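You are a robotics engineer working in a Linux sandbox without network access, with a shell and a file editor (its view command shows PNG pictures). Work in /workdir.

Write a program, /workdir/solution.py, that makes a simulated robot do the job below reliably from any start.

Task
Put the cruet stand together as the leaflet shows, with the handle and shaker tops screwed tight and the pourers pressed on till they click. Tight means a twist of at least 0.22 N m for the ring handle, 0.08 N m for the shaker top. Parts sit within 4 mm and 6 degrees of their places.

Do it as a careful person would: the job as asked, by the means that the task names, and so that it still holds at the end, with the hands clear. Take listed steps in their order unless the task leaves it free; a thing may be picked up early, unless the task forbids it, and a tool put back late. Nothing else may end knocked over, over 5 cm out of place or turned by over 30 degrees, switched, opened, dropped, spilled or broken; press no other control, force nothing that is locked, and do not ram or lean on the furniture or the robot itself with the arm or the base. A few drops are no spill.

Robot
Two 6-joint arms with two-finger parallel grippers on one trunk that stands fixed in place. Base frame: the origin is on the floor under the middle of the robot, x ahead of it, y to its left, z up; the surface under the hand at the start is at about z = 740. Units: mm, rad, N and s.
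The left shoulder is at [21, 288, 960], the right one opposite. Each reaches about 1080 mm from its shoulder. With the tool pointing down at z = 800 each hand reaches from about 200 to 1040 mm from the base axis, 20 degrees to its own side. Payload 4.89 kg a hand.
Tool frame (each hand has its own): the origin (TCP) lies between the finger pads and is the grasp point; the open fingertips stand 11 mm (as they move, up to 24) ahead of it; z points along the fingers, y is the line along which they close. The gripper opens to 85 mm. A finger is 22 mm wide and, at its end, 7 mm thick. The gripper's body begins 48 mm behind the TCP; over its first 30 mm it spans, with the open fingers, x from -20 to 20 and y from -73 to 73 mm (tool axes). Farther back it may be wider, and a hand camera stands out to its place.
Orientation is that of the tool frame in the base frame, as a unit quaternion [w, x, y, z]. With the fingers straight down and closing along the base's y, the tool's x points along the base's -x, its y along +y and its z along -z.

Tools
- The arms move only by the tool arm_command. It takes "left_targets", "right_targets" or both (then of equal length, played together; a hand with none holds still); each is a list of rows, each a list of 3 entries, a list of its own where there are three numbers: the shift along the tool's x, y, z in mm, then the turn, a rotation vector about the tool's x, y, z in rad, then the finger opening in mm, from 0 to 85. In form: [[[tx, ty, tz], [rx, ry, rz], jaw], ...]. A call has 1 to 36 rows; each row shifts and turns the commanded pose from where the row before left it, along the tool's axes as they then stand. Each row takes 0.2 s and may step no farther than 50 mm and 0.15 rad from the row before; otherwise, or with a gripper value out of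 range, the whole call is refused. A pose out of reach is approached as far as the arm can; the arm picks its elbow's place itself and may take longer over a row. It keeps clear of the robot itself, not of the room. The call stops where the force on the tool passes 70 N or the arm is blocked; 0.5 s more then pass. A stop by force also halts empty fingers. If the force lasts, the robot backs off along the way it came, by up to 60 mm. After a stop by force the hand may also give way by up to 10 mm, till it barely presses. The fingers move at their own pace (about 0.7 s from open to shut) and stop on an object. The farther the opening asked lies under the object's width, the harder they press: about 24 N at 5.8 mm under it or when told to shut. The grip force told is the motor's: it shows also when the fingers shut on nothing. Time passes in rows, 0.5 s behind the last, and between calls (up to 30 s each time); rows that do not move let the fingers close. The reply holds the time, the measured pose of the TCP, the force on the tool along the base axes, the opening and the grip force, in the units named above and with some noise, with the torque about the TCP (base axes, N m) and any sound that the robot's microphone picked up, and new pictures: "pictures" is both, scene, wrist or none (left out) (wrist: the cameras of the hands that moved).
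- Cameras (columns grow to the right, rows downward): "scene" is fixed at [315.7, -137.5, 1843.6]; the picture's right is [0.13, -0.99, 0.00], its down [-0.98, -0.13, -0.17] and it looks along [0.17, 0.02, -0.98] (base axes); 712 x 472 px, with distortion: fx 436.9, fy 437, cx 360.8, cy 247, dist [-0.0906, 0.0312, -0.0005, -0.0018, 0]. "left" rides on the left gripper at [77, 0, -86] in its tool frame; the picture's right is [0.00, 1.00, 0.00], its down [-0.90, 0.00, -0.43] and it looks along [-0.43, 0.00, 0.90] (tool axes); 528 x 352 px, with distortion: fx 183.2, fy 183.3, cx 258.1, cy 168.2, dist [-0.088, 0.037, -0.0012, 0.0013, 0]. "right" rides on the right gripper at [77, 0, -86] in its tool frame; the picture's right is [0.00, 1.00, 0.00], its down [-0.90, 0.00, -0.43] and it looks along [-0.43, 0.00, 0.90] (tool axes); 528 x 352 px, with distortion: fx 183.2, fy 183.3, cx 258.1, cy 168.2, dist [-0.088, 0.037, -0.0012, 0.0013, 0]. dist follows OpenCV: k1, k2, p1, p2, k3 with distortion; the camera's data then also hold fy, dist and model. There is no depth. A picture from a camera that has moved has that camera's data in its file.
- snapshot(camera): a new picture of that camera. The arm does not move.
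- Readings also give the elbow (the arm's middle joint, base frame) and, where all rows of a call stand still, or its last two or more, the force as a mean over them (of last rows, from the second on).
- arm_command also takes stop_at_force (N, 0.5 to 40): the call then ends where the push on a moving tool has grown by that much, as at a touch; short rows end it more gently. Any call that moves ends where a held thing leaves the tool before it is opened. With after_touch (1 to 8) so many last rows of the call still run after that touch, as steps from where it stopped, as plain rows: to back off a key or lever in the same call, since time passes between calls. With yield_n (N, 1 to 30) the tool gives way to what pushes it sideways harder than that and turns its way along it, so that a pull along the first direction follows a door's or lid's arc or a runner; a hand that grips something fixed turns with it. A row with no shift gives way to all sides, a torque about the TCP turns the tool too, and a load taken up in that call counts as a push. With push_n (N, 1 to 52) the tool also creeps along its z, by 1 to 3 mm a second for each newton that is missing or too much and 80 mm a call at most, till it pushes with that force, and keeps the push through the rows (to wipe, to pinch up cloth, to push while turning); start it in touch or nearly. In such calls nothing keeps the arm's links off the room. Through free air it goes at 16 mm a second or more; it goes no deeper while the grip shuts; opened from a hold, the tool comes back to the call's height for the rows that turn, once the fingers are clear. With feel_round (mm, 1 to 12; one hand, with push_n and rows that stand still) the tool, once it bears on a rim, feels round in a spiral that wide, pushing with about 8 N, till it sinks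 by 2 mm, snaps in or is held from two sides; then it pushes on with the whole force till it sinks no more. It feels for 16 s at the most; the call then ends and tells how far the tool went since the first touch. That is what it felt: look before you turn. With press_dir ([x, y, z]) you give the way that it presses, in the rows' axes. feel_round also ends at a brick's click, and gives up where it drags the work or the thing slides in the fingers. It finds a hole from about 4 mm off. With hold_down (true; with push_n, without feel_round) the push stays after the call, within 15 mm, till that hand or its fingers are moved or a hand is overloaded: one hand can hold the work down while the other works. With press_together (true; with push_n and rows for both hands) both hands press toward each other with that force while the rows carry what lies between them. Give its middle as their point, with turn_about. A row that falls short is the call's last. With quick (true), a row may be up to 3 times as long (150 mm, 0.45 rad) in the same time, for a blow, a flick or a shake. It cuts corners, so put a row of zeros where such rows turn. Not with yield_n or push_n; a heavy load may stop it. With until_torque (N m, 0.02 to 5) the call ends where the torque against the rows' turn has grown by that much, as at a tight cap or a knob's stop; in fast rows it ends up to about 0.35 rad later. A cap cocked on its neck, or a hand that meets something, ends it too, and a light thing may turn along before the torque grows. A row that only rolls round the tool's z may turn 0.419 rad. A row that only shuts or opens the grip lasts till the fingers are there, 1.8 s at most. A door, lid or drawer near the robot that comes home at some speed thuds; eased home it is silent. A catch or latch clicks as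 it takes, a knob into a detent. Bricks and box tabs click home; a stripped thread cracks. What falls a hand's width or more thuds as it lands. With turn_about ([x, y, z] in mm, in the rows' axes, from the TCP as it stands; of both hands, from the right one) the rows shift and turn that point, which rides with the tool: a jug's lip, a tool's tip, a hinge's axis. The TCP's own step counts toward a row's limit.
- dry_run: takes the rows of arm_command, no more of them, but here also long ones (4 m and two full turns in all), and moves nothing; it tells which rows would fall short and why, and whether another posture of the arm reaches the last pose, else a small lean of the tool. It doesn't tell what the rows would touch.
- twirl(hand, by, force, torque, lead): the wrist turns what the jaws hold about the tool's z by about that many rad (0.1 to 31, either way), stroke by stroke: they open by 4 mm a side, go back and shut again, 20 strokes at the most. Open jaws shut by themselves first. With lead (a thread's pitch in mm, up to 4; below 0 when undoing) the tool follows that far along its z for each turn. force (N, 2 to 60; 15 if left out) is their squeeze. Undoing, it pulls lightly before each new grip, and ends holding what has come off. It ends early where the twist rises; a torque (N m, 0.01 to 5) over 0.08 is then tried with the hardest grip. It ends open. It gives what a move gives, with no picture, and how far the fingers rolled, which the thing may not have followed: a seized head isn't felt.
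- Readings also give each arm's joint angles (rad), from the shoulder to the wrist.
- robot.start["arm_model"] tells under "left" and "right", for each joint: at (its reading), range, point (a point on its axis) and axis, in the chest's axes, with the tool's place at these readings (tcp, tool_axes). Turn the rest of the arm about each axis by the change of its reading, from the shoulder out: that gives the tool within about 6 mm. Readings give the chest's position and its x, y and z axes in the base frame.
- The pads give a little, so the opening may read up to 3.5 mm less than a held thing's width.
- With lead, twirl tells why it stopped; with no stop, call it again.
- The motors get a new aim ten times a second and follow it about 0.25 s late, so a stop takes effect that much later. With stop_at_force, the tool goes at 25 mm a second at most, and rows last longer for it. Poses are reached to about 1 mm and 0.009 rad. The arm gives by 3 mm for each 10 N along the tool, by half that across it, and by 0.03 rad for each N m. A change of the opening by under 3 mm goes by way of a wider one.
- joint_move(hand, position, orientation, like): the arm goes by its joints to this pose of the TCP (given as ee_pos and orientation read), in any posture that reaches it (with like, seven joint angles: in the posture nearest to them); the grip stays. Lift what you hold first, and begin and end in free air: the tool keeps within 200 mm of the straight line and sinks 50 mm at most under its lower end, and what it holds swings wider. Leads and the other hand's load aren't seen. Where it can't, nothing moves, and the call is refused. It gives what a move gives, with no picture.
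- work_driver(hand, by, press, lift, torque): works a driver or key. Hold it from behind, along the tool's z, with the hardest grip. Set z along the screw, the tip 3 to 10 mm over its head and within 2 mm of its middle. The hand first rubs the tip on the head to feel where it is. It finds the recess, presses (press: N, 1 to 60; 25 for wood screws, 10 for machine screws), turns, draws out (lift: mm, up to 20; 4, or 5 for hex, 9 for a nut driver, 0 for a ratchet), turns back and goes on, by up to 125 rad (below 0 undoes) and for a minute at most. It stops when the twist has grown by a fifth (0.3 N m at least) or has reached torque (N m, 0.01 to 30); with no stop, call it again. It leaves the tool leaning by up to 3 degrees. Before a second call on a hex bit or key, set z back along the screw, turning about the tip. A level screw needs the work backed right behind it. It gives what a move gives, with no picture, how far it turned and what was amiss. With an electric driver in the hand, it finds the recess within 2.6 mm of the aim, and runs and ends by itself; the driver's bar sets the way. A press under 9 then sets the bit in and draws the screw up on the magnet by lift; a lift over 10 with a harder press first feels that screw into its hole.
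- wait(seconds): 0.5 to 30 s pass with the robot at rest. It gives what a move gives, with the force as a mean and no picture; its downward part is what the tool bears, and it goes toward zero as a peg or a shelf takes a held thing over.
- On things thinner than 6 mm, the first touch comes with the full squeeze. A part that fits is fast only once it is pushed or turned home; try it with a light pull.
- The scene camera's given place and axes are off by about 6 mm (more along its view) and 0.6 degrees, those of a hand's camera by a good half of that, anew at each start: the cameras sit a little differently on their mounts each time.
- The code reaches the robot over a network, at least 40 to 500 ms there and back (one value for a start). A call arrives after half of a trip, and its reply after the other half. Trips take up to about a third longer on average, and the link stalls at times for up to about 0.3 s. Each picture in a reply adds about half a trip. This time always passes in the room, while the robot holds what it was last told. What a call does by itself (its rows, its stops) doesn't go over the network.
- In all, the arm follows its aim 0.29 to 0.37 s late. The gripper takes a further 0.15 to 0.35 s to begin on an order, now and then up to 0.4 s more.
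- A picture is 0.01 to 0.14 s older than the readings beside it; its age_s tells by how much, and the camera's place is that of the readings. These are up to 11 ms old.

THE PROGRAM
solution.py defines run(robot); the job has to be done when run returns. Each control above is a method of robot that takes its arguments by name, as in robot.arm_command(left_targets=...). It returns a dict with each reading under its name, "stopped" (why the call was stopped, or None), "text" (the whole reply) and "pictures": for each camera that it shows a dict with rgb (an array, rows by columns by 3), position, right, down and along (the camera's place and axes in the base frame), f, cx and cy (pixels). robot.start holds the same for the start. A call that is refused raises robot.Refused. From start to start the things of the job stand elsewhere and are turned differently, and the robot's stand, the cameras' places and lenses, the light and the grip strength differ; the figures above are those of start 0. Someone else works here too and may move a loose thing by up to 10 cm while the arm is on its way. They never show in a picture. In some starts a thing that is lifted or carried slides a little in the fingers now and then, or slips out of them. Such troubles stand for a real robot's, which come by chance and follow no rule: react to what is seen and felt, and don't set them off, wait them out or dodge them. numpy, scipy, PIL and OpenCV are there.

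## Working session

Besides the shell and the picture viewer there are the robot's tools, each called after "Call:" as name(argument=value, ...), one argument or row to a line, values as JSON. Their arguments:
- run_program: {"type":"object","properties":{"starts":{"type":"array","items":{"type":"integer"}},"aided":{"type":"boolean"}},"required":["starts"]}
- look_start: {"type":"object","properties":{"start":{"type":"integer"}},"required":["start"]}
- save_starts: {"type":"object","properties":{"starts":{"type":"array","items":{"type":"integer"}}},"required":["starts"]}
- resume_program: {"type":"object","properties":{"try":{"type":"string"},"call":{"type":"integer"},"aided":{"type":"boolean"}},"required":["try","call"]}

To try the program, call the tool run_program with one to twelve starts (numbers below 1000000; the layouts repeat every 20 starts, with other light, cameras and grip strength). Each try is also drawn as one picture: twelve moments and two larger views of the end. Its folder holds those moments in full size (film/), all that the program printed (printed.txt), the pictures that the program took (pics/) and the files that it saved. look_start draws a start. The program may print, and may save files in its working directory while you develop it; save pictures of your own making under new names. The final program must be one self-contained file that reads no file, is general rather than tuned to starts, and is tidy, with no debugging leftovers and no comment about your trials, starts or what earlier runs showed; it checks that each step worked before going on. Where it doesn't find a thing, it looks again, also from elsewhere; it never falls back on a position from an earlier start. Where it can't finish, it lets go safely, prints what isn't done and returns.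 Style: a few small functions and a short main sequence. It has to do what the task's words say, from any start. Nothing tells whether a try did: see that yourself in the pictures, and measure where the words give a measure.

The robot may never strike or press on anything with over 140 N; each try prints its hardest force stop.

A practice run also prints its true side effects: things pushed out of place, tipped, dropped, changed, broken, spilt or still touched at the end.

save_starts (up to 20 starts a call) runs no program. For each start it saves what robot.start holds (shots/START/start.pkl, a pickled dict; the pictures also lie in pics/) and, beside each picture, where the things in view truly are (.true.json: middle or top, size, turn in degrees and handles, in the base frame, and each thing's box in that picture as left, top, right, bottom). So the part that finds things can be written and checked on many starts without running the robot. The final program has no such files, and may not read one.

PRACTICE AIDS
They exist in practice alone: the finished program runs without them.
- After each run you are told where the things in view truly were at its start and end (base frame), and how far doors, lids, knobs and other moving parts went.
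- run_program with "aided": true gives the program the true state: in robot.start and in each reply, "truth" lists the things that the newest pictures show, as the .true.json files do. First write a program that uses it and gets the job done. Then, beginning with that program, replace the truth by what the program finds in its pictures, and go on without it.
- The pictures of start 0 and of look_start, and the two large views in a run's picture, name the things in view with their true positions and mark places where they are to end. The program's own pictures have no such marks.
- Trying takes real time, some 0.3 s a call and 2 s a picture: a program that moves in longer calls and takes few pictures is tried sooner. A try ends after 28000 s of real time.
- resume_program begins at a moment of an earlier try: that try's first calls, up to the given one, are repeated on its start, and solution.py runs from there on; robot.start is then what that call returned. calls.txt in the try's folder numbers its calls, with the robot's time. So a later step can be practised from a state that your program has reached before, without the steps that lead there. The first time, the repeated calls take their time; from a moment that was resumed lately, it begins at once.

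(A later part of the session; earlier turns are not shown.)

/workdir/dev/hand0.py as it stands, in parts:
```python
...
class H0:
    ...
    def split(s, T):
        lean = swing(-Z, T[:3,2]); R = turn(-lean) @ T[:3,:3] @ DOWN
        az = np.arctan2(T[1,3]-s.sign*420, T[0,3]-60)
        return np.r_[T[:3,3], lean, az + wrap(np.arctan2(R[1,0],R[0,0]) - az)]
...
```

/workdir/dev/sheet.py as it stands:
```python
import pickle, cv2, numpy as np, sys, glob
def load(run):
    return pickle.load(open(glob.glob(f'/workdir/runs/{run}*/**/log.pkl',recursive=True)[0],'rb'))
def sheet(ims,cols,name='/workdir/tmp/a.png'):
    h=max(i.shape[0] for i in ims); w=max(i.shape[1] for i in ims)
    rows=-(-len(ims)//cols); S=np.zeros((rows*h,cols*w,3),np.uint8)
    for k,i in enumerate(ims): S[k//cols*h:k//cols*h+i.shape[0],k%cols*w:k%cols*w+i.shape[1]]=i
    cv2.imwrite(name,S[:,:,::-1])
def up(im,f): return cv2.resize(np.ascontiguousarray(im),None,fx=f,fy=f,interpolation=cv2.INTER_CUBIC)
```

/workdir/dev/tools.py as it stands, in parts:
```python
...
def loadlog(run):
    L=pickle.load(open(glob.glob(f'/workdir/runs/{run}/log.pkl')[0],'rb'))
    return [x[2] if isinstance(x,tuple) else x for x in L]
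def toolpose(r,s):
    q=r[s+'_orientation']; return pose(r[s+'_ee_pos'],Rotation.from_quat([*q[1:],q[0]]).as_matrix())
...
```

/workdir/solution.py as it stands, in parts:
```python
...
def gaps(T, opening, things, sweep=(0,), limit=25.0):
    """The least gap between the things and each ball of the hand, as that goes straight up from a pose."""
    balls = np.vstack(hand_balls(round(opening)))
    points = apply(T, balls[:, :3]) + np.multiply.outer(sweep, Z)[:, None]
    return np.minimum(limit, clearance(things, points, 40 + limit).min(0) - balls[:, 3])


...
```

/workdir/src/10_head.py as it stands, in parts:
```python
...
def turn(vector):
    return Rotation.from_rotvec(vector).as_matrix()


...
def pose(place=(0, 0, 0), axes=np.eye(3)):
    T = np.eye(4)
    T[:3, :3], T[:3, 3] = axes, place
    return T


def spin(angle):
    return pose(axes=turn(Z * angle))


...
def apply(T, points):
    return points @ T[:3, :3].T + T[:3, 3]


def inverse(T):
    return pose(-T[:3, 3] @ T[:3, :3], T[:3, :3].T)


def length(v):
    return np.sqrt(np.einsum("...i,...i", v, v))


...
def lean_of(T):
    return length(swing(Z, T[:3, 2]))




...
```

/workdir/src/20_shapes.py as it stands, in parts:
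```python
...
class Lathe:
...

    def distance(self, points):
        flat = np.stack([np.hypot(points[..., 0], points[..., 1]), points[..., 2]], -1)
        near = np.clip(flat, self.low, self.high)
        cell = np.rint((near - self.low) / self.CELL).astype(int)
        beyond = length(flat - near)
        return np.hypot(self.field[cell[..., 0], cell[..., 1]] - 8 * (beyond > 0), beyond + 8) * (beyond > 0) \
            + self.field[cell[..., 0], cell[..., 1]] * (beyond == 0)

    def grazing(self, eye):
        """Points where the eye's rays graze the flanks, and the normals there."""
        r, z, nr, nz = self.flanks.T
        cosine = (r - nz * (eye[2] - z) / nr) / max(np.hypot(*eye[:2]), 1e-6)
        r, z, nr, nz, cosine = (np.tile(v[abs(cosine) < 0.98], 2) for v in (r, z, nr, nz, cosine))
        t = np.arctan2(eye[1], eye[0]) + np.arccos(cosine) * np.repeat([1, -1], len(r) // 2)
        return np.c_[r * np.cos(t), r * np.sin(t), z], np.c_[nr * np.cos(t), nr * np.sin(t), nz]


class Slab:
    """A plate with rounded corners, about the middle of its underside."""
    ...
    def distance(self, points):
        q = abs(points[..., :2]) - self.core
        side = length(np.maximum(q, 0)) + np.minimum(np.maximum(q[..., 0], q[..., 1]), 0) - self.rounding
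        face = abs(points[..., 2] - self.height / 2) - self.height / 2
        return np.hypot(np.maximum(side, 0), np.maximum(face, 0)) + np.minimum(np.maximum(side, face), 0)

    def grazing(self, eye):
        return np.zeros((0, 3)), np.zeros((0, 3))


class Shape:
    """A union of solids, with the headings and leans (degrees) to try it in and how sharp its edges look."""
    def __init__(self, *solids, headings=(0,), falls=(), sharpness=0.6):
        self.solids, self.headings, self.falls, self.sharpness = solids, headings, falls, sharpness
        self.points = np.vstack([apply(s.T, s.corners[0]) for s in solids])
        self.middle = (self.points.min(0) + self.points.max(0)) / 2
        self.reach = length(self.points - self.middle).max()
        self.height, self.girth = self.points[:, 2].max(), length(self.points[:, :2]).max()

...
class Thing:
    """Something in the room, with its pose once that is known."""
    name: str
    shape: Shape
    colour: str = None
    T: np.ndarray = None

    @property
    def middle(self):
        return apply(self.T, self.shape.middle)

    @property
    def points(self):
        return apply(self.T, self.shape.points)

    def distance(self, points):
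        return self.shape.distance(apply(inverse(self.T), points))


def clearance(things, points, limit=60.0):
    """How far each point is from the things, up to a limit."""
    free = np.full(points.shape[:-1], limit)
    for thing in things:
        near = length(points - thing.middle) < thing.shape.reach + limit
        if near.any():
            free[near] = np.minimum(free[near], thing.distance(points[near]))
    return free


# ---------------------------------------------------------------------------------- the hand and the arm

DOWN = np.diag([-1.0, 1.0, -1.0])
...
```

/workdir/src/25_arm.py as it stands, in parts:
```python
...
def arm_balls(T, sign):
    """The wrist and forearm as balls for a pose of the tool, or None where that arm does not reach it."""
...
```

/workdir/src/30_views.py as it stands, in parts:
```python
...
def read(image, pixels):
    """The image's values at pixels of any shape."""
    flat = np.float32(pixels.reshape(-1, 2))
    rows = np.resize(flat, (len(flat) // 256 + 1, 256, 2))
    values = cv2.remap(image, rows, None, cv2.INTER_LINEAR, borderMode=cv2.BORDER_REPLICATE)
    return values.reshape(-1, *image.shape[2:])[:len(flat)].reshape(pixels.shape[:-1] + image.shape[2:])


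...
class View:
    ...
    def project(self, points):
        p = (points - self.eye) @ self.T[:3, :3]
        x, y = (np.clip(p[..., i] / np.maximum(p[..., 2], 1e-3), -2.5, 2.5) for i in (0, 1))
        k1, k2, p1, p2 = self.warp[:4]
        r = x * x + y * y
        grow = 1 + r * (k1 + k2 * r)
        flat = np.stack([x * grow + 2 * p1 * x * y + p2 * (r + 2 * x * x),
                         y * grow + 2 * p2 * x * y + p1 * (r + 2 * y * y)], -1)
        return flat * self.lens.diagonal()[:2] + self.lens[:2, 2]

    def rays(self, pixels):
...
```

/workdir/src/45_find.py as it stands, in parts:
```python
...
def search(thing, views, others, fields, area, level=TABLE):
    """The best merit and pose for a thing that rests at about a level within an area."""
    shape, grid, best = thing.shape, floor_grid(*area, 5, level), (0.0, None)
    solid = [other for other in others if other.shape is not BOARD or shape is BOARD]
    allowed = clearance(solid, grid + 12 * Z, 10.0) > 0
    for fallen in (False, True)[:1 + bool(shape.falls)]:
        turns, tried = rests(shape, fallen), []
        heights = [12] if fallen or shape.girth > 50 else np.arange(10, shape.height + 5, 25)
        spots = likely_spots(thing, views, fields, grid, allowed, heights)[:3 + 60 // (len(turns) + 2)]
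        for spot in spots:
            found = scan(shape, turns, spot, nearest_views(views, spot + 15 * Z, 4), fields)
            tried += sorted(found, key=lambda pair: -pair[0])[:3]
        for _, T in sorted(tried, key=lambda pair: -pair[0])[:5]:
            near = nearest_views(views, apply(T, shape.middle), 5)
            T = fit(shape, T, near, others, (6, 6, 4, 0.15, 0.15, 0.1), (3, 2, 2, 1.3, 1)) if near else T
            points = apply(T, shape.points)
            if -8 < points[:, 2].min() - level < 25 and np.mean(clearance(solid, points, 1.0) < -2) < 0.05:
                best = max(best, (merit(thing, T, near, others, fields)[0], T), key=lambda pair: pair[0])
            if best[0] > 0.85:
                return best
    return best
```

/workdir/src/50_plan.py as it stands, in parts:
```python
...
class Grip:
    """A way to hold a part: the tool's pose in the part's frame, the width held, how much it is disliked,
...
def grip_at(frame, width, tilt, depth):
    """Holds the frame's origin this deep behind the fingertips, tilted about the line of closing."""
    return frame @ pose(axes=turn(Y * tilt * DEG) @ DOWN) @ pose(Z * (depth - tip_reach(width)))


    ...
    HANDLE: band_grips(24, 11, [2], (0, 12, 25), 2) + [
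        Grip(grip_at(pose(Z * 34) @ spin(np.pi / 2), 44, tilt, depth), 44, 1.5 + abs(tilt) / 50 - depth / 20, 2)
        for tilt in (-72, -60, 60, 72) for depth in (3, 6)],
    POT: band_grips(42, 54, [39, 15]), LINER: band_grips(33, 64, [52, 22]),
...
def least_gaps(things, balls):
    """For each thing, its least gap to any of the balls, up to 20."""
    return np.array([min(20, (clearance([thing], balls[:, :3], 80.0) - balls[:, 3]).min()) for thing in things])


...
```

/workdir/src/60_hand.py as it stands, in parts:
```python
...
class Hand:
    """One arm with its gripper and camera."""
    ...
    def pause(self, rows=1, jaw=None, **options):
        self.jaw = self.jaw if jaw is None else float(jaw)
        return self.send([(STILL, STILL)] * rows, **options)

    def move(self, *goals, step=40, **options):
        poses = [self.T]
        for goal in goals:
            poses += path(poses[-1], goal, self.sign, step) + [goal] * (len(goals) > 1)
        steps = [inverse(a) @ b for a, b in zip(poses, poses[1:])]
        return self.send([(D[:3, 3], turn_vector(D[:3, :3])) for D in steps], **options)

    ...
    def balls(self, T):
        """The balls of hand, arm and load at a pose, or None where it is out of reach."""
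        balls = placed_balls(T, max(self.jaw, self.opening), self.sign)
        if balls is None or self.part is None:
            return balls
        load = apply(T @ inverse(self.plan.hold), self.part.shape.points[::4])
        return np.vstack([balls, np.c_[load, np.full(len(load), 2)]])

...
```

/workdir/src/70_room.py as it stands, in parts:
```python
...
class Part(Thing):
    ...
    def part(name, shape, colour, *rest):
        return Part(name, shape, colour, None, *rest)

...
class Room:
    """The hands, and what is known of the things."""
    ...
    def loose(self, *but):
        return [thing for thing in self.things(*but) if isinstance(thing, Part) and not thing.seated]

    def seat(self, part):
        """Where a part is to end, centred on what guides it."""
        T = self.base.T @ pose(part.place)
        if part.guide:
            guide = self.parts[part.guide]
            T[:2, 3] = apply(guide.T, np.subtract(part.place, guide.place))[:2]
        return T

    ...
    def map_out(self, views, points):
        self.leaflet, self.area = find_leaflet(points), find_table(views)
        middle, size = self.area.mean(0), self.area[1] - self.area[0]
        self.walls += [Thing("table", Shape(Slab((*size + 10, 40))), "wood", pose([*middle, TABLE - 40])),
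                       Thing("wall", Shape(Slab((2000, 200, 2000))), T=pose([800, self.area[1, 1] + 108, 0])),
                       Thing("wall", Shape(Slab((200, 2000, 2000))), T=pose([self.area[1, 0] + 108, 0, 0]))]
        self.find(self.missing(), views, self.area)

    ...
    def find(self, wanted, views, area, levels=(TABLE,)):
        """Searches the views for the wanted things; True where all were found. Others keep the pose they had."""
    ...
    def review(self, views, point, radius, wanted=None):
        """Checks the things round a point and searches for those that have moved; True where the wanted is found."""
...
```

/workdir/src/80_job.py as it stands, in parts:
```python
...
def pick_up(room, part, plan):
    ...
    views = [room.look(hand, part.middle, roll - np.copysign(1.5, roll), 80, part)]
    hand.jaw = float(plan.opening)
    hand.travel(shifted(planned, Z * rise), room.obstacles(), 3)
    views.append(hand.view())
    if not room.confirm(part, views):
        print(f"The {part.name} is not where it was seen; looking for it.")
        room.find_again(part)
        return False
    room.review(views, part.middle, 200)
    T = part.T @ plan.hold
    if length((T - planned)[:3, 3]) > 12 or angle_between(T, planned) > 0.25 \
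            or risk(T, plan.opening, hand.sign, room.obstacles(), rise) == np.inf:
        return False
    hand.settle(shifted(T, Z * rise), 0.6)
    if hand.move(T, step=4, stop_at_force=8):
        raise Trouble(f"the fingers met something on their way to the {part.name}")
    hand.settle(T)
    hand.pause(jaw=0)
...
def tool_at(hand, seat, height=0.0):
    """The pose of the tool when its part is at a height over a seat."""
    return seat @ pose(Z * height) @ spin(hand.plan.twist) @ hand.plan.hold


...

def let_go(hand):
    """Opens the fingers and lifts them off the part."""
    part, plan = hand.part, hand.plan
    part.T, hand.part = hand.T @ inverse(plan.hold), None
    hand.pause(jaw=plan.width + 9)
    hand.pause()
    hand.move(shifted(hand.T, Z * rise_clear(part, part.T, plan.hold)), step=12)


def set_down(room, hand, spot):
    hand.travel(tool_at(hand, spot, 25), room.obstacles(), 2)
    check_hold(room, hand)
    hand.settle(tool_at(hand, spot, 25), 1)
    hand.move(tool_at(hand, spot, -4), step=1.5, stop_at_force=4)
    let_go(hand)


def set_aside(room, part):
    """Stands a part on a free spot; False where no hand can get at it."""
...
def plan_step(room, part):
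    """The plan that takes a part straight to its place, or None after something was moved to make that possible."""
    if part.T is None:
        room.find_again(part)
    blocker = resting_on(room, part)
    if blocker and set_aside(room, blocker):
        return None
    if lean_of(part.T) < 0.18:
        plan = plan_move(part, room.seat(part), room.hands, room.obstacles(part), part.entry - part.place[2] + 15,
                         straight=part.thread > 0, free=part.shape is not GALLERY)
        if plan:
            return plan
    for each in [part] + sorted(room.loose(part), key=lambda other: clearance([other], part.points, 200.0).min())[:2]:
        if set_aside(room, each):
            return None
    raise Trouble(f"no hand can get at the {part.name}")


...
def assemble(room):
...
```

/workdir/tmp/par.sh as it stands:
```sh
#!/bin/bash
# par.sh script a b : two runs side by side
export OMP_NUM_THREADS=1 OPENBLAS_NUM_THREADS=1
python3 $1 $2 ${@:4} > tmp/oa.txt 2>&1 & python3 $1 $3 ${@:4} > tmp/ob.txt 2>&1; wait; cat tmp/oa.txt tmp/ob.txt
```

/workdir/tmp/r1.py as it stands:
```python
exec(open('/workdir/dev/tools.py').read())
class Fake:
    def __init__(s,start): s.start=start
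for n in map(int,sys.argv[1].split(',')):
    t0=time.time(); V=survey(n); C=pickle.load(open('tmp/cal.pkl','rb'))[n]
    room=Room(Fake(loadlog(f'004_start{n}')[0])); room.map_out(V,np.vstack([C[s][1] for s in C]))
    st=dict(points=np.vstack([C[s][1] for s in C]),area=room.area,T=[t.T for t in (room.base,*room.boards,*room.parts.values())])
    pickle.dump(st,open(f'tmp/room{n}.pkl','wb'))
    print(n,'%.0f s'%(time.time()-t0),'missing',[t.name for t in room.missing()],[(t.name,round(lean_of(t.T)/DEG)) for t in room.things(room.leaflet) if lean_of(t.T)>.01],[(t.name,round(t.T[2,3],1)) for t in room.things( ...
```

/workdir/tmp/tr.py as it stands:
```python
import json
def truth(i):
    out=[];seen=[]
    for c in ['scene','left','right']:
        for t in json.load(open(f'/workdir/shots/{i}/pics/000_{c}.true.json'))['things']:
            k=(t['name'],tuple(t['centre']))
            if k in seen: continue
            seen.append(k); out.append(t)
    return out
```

```bash
cd /workdir; python3 - <<'E'
s=open('src/45_find.py').read()
s=s.replace('''                best = max(best, (merit(thing, T, near, others, fields)[0], T), key=lambda pair: pair[0])''','''                worth = merit(thing, T, near, others, fields)[0] * (1 - 0.08 * lean_of(T))
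                best = max(best, (worth, T), key=lambda pair: pair[0])''')
open('src/45_find.py','w').write(s)
E
cat > tmp/sim.py <<'E'
exec(open('/workdir/dev/tools.py').read())
class Fake:
    Refused=KeyError
    def __init__(s,start): s.start=start; s.T={k:toolpose(start,k) for k in ('left','right')}; s.n=0; s.rows=0; s.pics=0; s.open={'left':85,'right':85}
    def arm_command(s,**kw):
        side='left' if 'left_targets' in kw else 'right'; s.n+=1; s.pics+='pictures' in kw
        for sh,ro,jaw in kw[side+'_targets']:
            assert length(np.array(sh))<=50 and length(np.array(ro))<=.15,(sh,ro); s.rows+=1
            s.T[side]=s.T[side]@pose(sh,turn(ro)); s.open[side]=jaw if jaw else W[0]
        if 'push_n' not in kw and 'stop_at_force' not in kw and arm_balls(s.T[side],1 if side=='left' else -1) is None: print('   unreachable',s.T[side][:3,3])
        r=dict(stopped='asked' if 'until_torque' in kw else None,text='heard: snap',pictures={side:s.start['pictures'][side]})
        for k in s.T:
            q=Rotation.from_matrix(s.T[k][:3,:3]).as_quat(); r.update({k+'_ee_pos':s.T[k][:3,3].copy(),k+'_orientation':[q[3],*q[:3]],k+'_opening':s.open[k],k+'_moment':[0,0,.4],k+'_force':[0,0,0]})
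        return r
W=[0]
Hand.view=lambda s:(s.pause(pictures='wrist'),None)[1]
Room.confirm=lambda *a:True; Room.review=lambda *a:True; Room.find=lambda *a,**k:True
merit=lambda *a,**k:(1,100); fit=lambda sh,T,*a,**k:T; check_hold=lambda *a:None
_pu=pick_up
def pick_up(room,part,plan):
    W[0]=plan.width; T=part.T@plan.hold
    print('  %s: %s tilt %.0f w%d/%d cost %.1f'%(part.name,plan.hand.side[0],np.degrees(np.arccos(-plan.hold[2,2])),plan.width,plan.opening,plan.cost),end=';'); return _pu(room,part,plan)
_rg=regrip
def regrip(hand,T,o,w): W[0]=w; _rg(hand,T,o,w)
_fr=free_rolls
def free_rolls(*a): r=_fr(*a); print(' range %.0f'%np.degrees(r[1]-r[0]),end=''); return r
_print=print
def print(*a,**k):
    if 'in place.' not in str(a[:1]): _print(*a,**k)
def make(st,start):
    rob=Fake(start); room=Room(rob); room.find=lambda *a:True
    global find_table; find_table=lambda v:st['area']
    room.walls=[Thing("trunk", Shape(Slab((380, 380, 1600), 150)), T=np.eye(4))]; room.map_out([],st['points'])
    for t,T in zip((room.base,*room.boards,*room.parts.values()),st['T']): t.T=T
    for h in room.hands: h.move(pose([420, h.sign * 400, 1090], DOWN))
    room.use(room.hands[1]); return rob,room
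if __name__=='__main__':
  for n in map(int,sys.argv[1].split(',')):
    t0=time.time(); rob,room=make(pickle.load(open(f'tmp/room{n}.pkl','rb')),loadlog(f'004_start{n}')[0]); print('\n== start',n)
    for p in room.parts.values():
        if lean_of(p.T)>3: p.T=pose([*p.middle[:2],749])
    try: assemble(room)
    except Trouble as e: print('GAVE UP',e)
    print('\n',rob.n,'calls',rob.pics,'pics',rob.rows*.2,'s; cpu %.0f'%(time.time()-t0))
E
tmp/par.sh tmp/sim.py 0,3,14 2,9,18 | cut -c1-1400
```

```text
== start 0
  left coaster: r tilt 0 w53/69 cost 2.5;  right coaster: r tilt 0 w53/69 cost 2.6;  gallery: l tilt 0 w34/50 cost 1.8;  stem: l tilt 0 w18/34 cost 1.7;  ring handle: l tilt 0 w24/40 cost 3.2; range 180  pot: r tilt 25 w42/58 cost 2.1;  liner: r tilt 0 w33/49 cost 1.9;  lid: r tilt 12 w14/30 cost 2.0;  salt shaker: r tilt 0 w34/50 cost 1.9;Standing the pepper shaker on a free spot.
  pepper shaker: l tilt 60 w34/50 cost 4.0;  pepper shaker: l tilt 0 w34/50 cost 1.5;  salt top: r tilt 0 w35/51 cost 2.4; range 180 range 180 range 180  pepper top: r tilt 0 w35/51 cost 2.2; range 132 range 132 range 138  green cruet: r tilt 25 w46/62 cost 2.5;  red cruet: r tilt 12 w46/62 cost 2.0;  green pourer: r tilt 0 w27/43 cost 2.5;  red pourer: r tilt 0 w27/43 cost 2.0;
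 452 calls 92 pics 780.0 s; cpu 180

== start 3
Standing the left coaster on a free spot.
  left coaster: l tilt 0 w53/69 cost 2.4;Standing the liner on a free spot.
  liner: l tilt 0 w33/49 cost 1.2;Standing the right coaster on a free spot.
  right coaster: l tilt 8 w53/69 cost 2.2;Standing the green cruet on a free spot.
  green cruet: l tilt 0 w46/62 cost 1.3;Standing the green cruet on a free spot.
  green cruet: l tilt 0 w46/62 cost 1.2;Standing the green cruet on a free spot.
  green cruet: l tilt 0 w46/62 cost 1.2;Standing the green cruet on a free spot.
  green cruet: l tilt 0 w46/62 cost 1.2;Standing the green cruet on a free spot.
  green cruet: l tilt 0 w46/62 cost 1.2;Standing the green cruet on a free spot.
  green cruet: l tilt 0 w46/62 cost 1.2;Standing the green cruet on a free spot.
  green cruet: l tilt 0 w46/62 cost 1.2;GAVE UP the left coaster could not be put in place

 133 calls 20 pics 216.20000000000002 s; cpu 37

== start 14
  left coaster: l tilt 0 w53/69 cost 2.3;Standing the right coaster on a free spot.
  right coaster: l tilt 0 w53/69 cost 2.5;Standing the red pourer on a free spot.
  red pourer: l tilt 0 w27/43 cost 2.2;Standing the lid on a free spot.
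  lid: l tilt 0 w14/30 cost 1.3;Standing the lid on a free spot.
  lid: l tilt 0 w14/30 cost 1.3;Standing the lid on a free spot.
  lid: l tilt 0 w14/30 cost 1.3;Standing the lid on a free spot.
  lid: l tilt 0 w14/30 cost 1.3;Standing the lid on a free spot.
  lid: l tilt 0 w14/30 cost 1.3;Standing the lid on a free spot.
  lid: l tilt 0 w14/30 cost 1.3;Standing the lid on a free spot.
  lid: l tilt 0 w14/30 cost 1.3;Standing the lid on a free spot.
  lid: l tilt 0 w14/30 cost 1.3;GAVE UP the right coaster could not be put in place

 157 calls 27 pics 232.4 s; cpu 86

== start 2
  left coaster: l tilt 0 w53/69 cost 2.5;  right coaster: l tilt 0 w53/69 cost 2.3;  gallery: l tilt 0 w34/50 cost 1.2;  stem: l tilt 0 w18/34 cost 1.4;  ring handle: l tilt 0 w24/40 cost 2.1; range 180  pot: l tilt 25 w42/58 cost 1.8;Standing the salt shaker on a free spot.
  salt shaker: l tilt 0 w34/50 cost 1.5;  liner: l tilt 25 w33/49 cost 2.3;  lid: l tilt 12 w14/30 cost 2.1;  salt shaker: l tilt 0 w34/50 cost 1.2;  pepper shaker: r tilt 0 w34/50 cost 1.4;  salt top: r tilt 0 w35/51 cost 2.9; range 180 range 180 range 180  pepper top: r tilt 0 w35/51 cost 2.3; range 132 range 132 range 138  green cruet: r tilt 12 w46/62 cost 2.0;  red cruet: r tilt 12 w46/62 cost 2.1;  green pourer: r tilt 0 w27/43 cost 2.1;  red pourer: r tilt 0 w27/43 cost 2.1;
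 440 calls 86 pics 752.8000000000001 s; cpu 172

== start 9
  left coaster: l tilt 0 w53/69 cost 2.2;  right coaster: l tilt 0 w53/69 cost 2.7;  gallery: l tilt 0 w34/50 cost 1.3;  stem: l tilt 0 w18/34 cost 1.4;  ring handle: l tilt 0 w24/40 cost 2.3; range 180  pot: r tilt 25 w42/58 cost 2.0;Standing the liner on a free spot.
  liner: r tilt 60 w33/49 cost 3.9;  liner: r tilt 0 w33/49 cost 2.1;  lid: r tilt 12 w14/30 cost 1.8;  salt shaker: r tilt 0 w34/50 cost 1.4;  pepper shaker: r tilt 0 w34/50 cost 1.1;  salt top: r tilt 0 w35/51 cost 2.0; range 180 range 180 range 180Standing the red cruet on a free spot.
  red cruet: r tilt 60 w46/62 cost 5.1;  pepper top: r tilt 0 w35/51 cost 2.7; range 138 range 138 range 143  green cruet: r tilt 12 w46/62 cost 2.0;  red cruet: r tilt 25 w46/62 cost 2.1;  green pourer: r tilt 0 w27/43 cost 2.0;  red pourer: r tilt 0 w27/43 cost 1.9;
 452 calls 88 pics 783.0 s; cpu 164

== start 18
  left coaster: l tilt 0 w53/69 cost 2.8;  right coaster: l tilt 0 w53/69 cost 3.2;  gallery: l tilt 0 w34/50 cost 1.6;  stem: l tilt 12 w18/34 cost 2.0;Standing the liner on a free spot.
  liner: l tilt 0 w33/49 cost 1.1;Standing the liner on a free spot.
  liner: l tilt 0 w33/49 cost 1.1;Standing the liner on a free spot.
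  liner: l tilt 0 w33/49 cost 1.1;Standing the liner on a free spot.
  liner: l tilt 0 w33/49 cost 1.1;Standing the liner on a free spot.
  liner: l tilt 0 w33/49 cost 1.1;Standing the liner on a free spot.
  liner: l tilt 0 w33/49 cost 1.1;Standing the liner on a free spot.
  liner: l tilt 0 w33/49 cost 1.1;Standing the liner on a free spot.
  liner: l tilt 0 w33/49 cost 1.1;Standing the liner on a free spot.
  liner: l tilt 0 w33/49 cost 1.1;Standing the liner on a free spot.
  liner: l tilt 0 w33/49 cost 1.1;GAVE UP the ring handle could not be put in place

 221 calls 42 pics 364.20000000000005 s; cpu 35
```

```bash
cd /workdir; python3 - <<'E'
s=open('src/20_shapes.py').read()
a=s.index("    def distance(self, points):\n        flat"); b=s.index("    def grazing(self, eye):\n        \"\"\"Points")
s=s[:a]+'''    def distance(self, points):
        r, z = np.sqrt(points[..., 0] ** 2 + points[..., 1] ** 2), points[..., 2]
        near_r, near_z = np.minimum(r, self.high[0]), np.minimum(np.maximum(z, self.low[1]), self.high[1])
        near = self.field[np.int32(near_r / self.CELL + 0.5), np.int32((near_z - self.low[1]) / self.CELL + 0.5)]
        beyond = np.sqrt((r - near_r) ** 2 + (z - near_z) ** 2)
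        return np.where(beyond > 0, np.sqrt((near - 8) ** 2 + (beyond + 8) ** 2), near)

'''+s[b:]
s=s.replace('''        q = abs(points[..., :2]) - self.core
        side = length(np.maximum(q, 0)) + np.minimum(np.maximum(q[..., 0], q[..., 1]), 0) - self.rounding
        face = abs(points[..., 2] - self.height / 2) - self.height / 2
        return np.hypot(np.maximum(side, 0), np.maximum(face, 0)) + np.minimum(np.maximum(side, face), 0)
''','''        def box(a, b):
            return np.sqrt(np.maximum(a, 0) ** 2 + np.maximum(b, 0) ** 2) + np.minimum(np.maximum(a, b), 0)

        side = box(abs(points[..., 0]) - self.core[0], abs(points[..., 1]) - self.core[1]) - self.rounding
        return box(side, abs(points[..., 2] - self.height / 2) - self.height / 2)
''')
s=s.replace('''    """How far each point is from the things, up to a limit."""
    free = np.full(points.shape[:-1], limit)
    for thing in things:
        near = length(points - thing.middle) < thing.shape.reach + limit
        if near.any():
            free[near] = np.minimum(free[near], thing.distance(points[near]))
    return free
''','''    """How far each point is from the things, up to a limit."""
    free = np.zeros(points.shape[:-1]) + limit
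    x, y, z = np.moveaxis(points, -1, 0)
    for thing in things:
        low, high = thing.bounds
        near = (z < high[2] + free) & (x > low[0] - free) & (x < high[0] + free) & (y > low[1] - free) \\
            & (y < high[1] + free) | (free < 0)
        if near.any():
            free[near] = np.minimum(free[near], thing.distance(points[near]))
    return free
''')
s=s.replace('''    def distance(self, points):
        return self.shape.distance(apply(inverse(self.T), points))
''','''    @property
    def bounds(self):
        spread = abs(self.T[:3, :3]) @ self.shape.half
        return self.middle - spread, self.middle + spread

    def distance(self, points):
        return self.shape.distance(apply(inverse(self.T), points))
''')
s=s.replace('''        self.reach = length(''','''        self.half = self.points.max(0) - self.middle
        self.reach = length(''')
open('src/20_shapes.py','w').write(s)
s=open('src/50_plan.py').read()
s=s.replace('''    return np.array([min(20, (clearance([thing], balls[:, :3], 80.0) - balls[:, 3]).min()) for thing in things])''','''    points, radii = np.asfortranarray(balls[:, :3]), balls[:, 3].copy()
    low, high = (points - radii[:, None]).min(0) - 20, (points + radii[:, None]).max(0) + 20
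    return np.array([(clearance([thing], points, radii + 20) - radii).min() for thing in things
                     if (thing.bounds[0] < high).all() and (thing.bounds[1] > low).all()] + [20])''')
s=s.replace('''        Grip(grip_at(pose(Z * 34) @ spin(np.pi / 2), 44, tilt, depth), 44, 1.5 + abs(tilt) / 50 - depth / 20, 2)
        for tilt in (-72, -60, 60, 72) for depth in (3, 6)],''','''        Grip(grip_at(pose(Z * 28) @ spin(np.pi / 2), 44, tilt, depth), 44, 2.5 - depth / 4, 2)
        for tilt in (-74, -66, 66, 74) for depth in (0.5, 1.5, 2.5, 3.5)],''')
open('src/50_plan.py','w').write(s)
s=open('src/10_head.py').read()
s=s.replace('''    return points @ T[:3, :3].T + T[:3, 3]
''','''    return (np.reshape(points, (-1, 3)) @ T[:3, :3].T + T[:3, 3]).reshape(np.shape(points))
''')
open('src/10_head.py','w').write(s)
s=open('src/30_views.py').read()
s=s.replace('''        p = (points - self.eye) @ self.T[:3, :3]
        x, y = (np.clip(p[..., i] / np.maximum(p[..., 2], 1e-3), -2.5, 2.5) for i in (0, 1))
        k1, k2, p1, p2 = self.warp[:4]
        r = x * x + y * y
        grow = 1 + r * (k1 + k2 * r)
        flat = np.stack([x * grow + 2 * p1 * x * y + p2 * (r + 2 * x * x),
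                         y * grow + 2 * p2 * x * y + p1 * (r + 2 * y * y)], -1)
        return flat * self.lens.diagonal()[:2] + self.lens[:2, 2]
''','''        p = np.float32(self.T[:3, :3].T @ points.reshape(-1, 3).T - (self.eye @ self.T[:3, :3])[:, None])
        x, y = np.minimum(np.maximum(p[:2] / np.maximum(p[2], 1e-3), -2.5), 2.5)
        (k1, k2, p1, p2), ((fx, _, cx), (_, fy, cy)) = self.warp[:4].tolist(), self.lens[:2].tolist()
        r = x * x + y * y
        grow = 1 + r * (k1 + k2 * r) + 2 * (p1 * y + p2 * x)
        pixels = np.stack([(x * grow + p2 * r) * fx + cx, (y * grow + p1 * r) * fy + cy], -1)
        return pixels.reshape(points.shape[:-1] + (2,))
''')
open('src/30_views.py','w').write(s)
s=open('src/80_job.py').read()
s=s.replace('''    hand.move(tool_at(hand, spot, -4), step=1.5, stop_at_force=4)
    let_go(hand)
''','''    hand.move(tool_at(hand, spot, -4), step=1.5, stop_at_force=4)
    let_go(hand, spot)
''').replace('''def let_go(hand):
    """Opens the fingers and lifts them off the part."""
    part, plan = hand.part, hand.plan
    part.T, hand.part = hand.T @ inverse(plan.hold), None
''','''def let_go(hand, seat):
    """Opens the fingers and lifts them off the part."""
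    part, plan = hand.part, hand.plan
    part.T, hand.part = seat @ spin(plan.twist), None
''').replace('''        let_go(hand)
        part.T = room.seat(part) @ spin(plan.twist)
''','''        let_go(hand, room.seat(part))
''')
s=s.replace('''    for each in [part] + sorted(room.loose(part), key=lambda other: clearance([other], part.points, 200.0).min())[:2]:
        if set_aside(room, each):
            return None
''','''    gaps = {other: clearance([other], part.points).min() for other in room.loose(part)}
    for each in [part] + [other for other in sorted(gaps, key=gaps.get) if gaps[other] < 45]:
        if set_aside(room, each):
            return None
''')
s=s.replace('''    room.review(views, part.middle, 200)
''','''    if lean_of(part.T) > 0.6:
        room.find([part], views, part.middle[:2] + np.array([[-30], [30]]))
    room.review(views, part.middle, 200)
''')
open('src/80_job.py','w').write(s)
E
(OMP_NUM_THREADS=1 python3 tmp/r1.py 0 &  OMP_NUM_THREADS=1 python3 -m cProfile -s tottime tmp/sim.py 18 | head -24| cut -c1-900; wait)
```

```text
0 80 s missing [] [('pepper shaker', 91), ('pepper top', 7)] []

== start 18
  left coaster: l tilt 0 w53/69 cost 2.5;  right coaster: l tilt 0 w53/69 cost 3.0;  gallery: l tilt 0 w34/50 cost 1.3;  stem: l tilt 12 w18/34 cost 1.7;Standing the ring handle on a free spot.
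  ring handle: l tilt 66 w44/53 cost 4.0;  ring handle: l tilt 0 w24/40 cost 2.1; range 180  pot: r tilt 25 w42/58 cost 2.6;  liner: l tilt 12 w33/49 cost 2.0;  lid: r tilt 12 w14/30 cost 2.6;  salt shaker: l tilt 0 w34/50 cost 2.2;  pepper shaker: l tilt 0 w34/50 cost 2.0;  salt top: l tilt 0 w35/51 cost 2.3; range 180Trouble: there is no free way for the left hand.
  salt top: l tilt 0 w35/51 cost 2.0; range 180Trouble: there is no free way for the left hand.
  salt top: l tilt 0 w35/51 cost 2.0; range 180Trouble: there is no free way for the left hand.
  salt top: l tilt 0 w35/51 cost 2.0; range 180Trouble: there is no free way for the left hand.
  salt top: l tilt 0 w35/51 cost 2.0; range 180Trouble: there is no free way for the left hand.
  salt top: l tilt 0 w35/51 cost 2.0; range 180Trouble: there is no free way for the left hand.
  salt top: l tilt 0 w35/51 cost 2.0; range 180Trouble: there is no free way for the left hand.
  salt top: l tilt 0 w35/51 cost 2.0; range 180Trouble: there is no free way for the left hand.
  salt top: l tilt 0 w35/51 cost 2.0; range 180Trouble: there is no free way for the left hand.
  salt top: l tilt 0 w35/51 cost 2.0; range 180Trouble: there is no free way for the left hand.
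GAVE UP the salt top could not be put in place

 402 calls 82 pics 663.6 s; cpu 121
         34124206 function calls (34107562 primitive calls) in 123.456 seconds

   Ordered by: internal time

   ncalls  tottime  percall  cumtime  percall filename:lineno(function)
   857428   15.172    0.000   23.130    0.000 10_head.py:51(apply)
    45876    7.814    0.000   33.317    0.001 20_shapes.py:181(clearance)
   149209    7.616    0.000   24.124    0.000 numeric.py:1556(cross)
```

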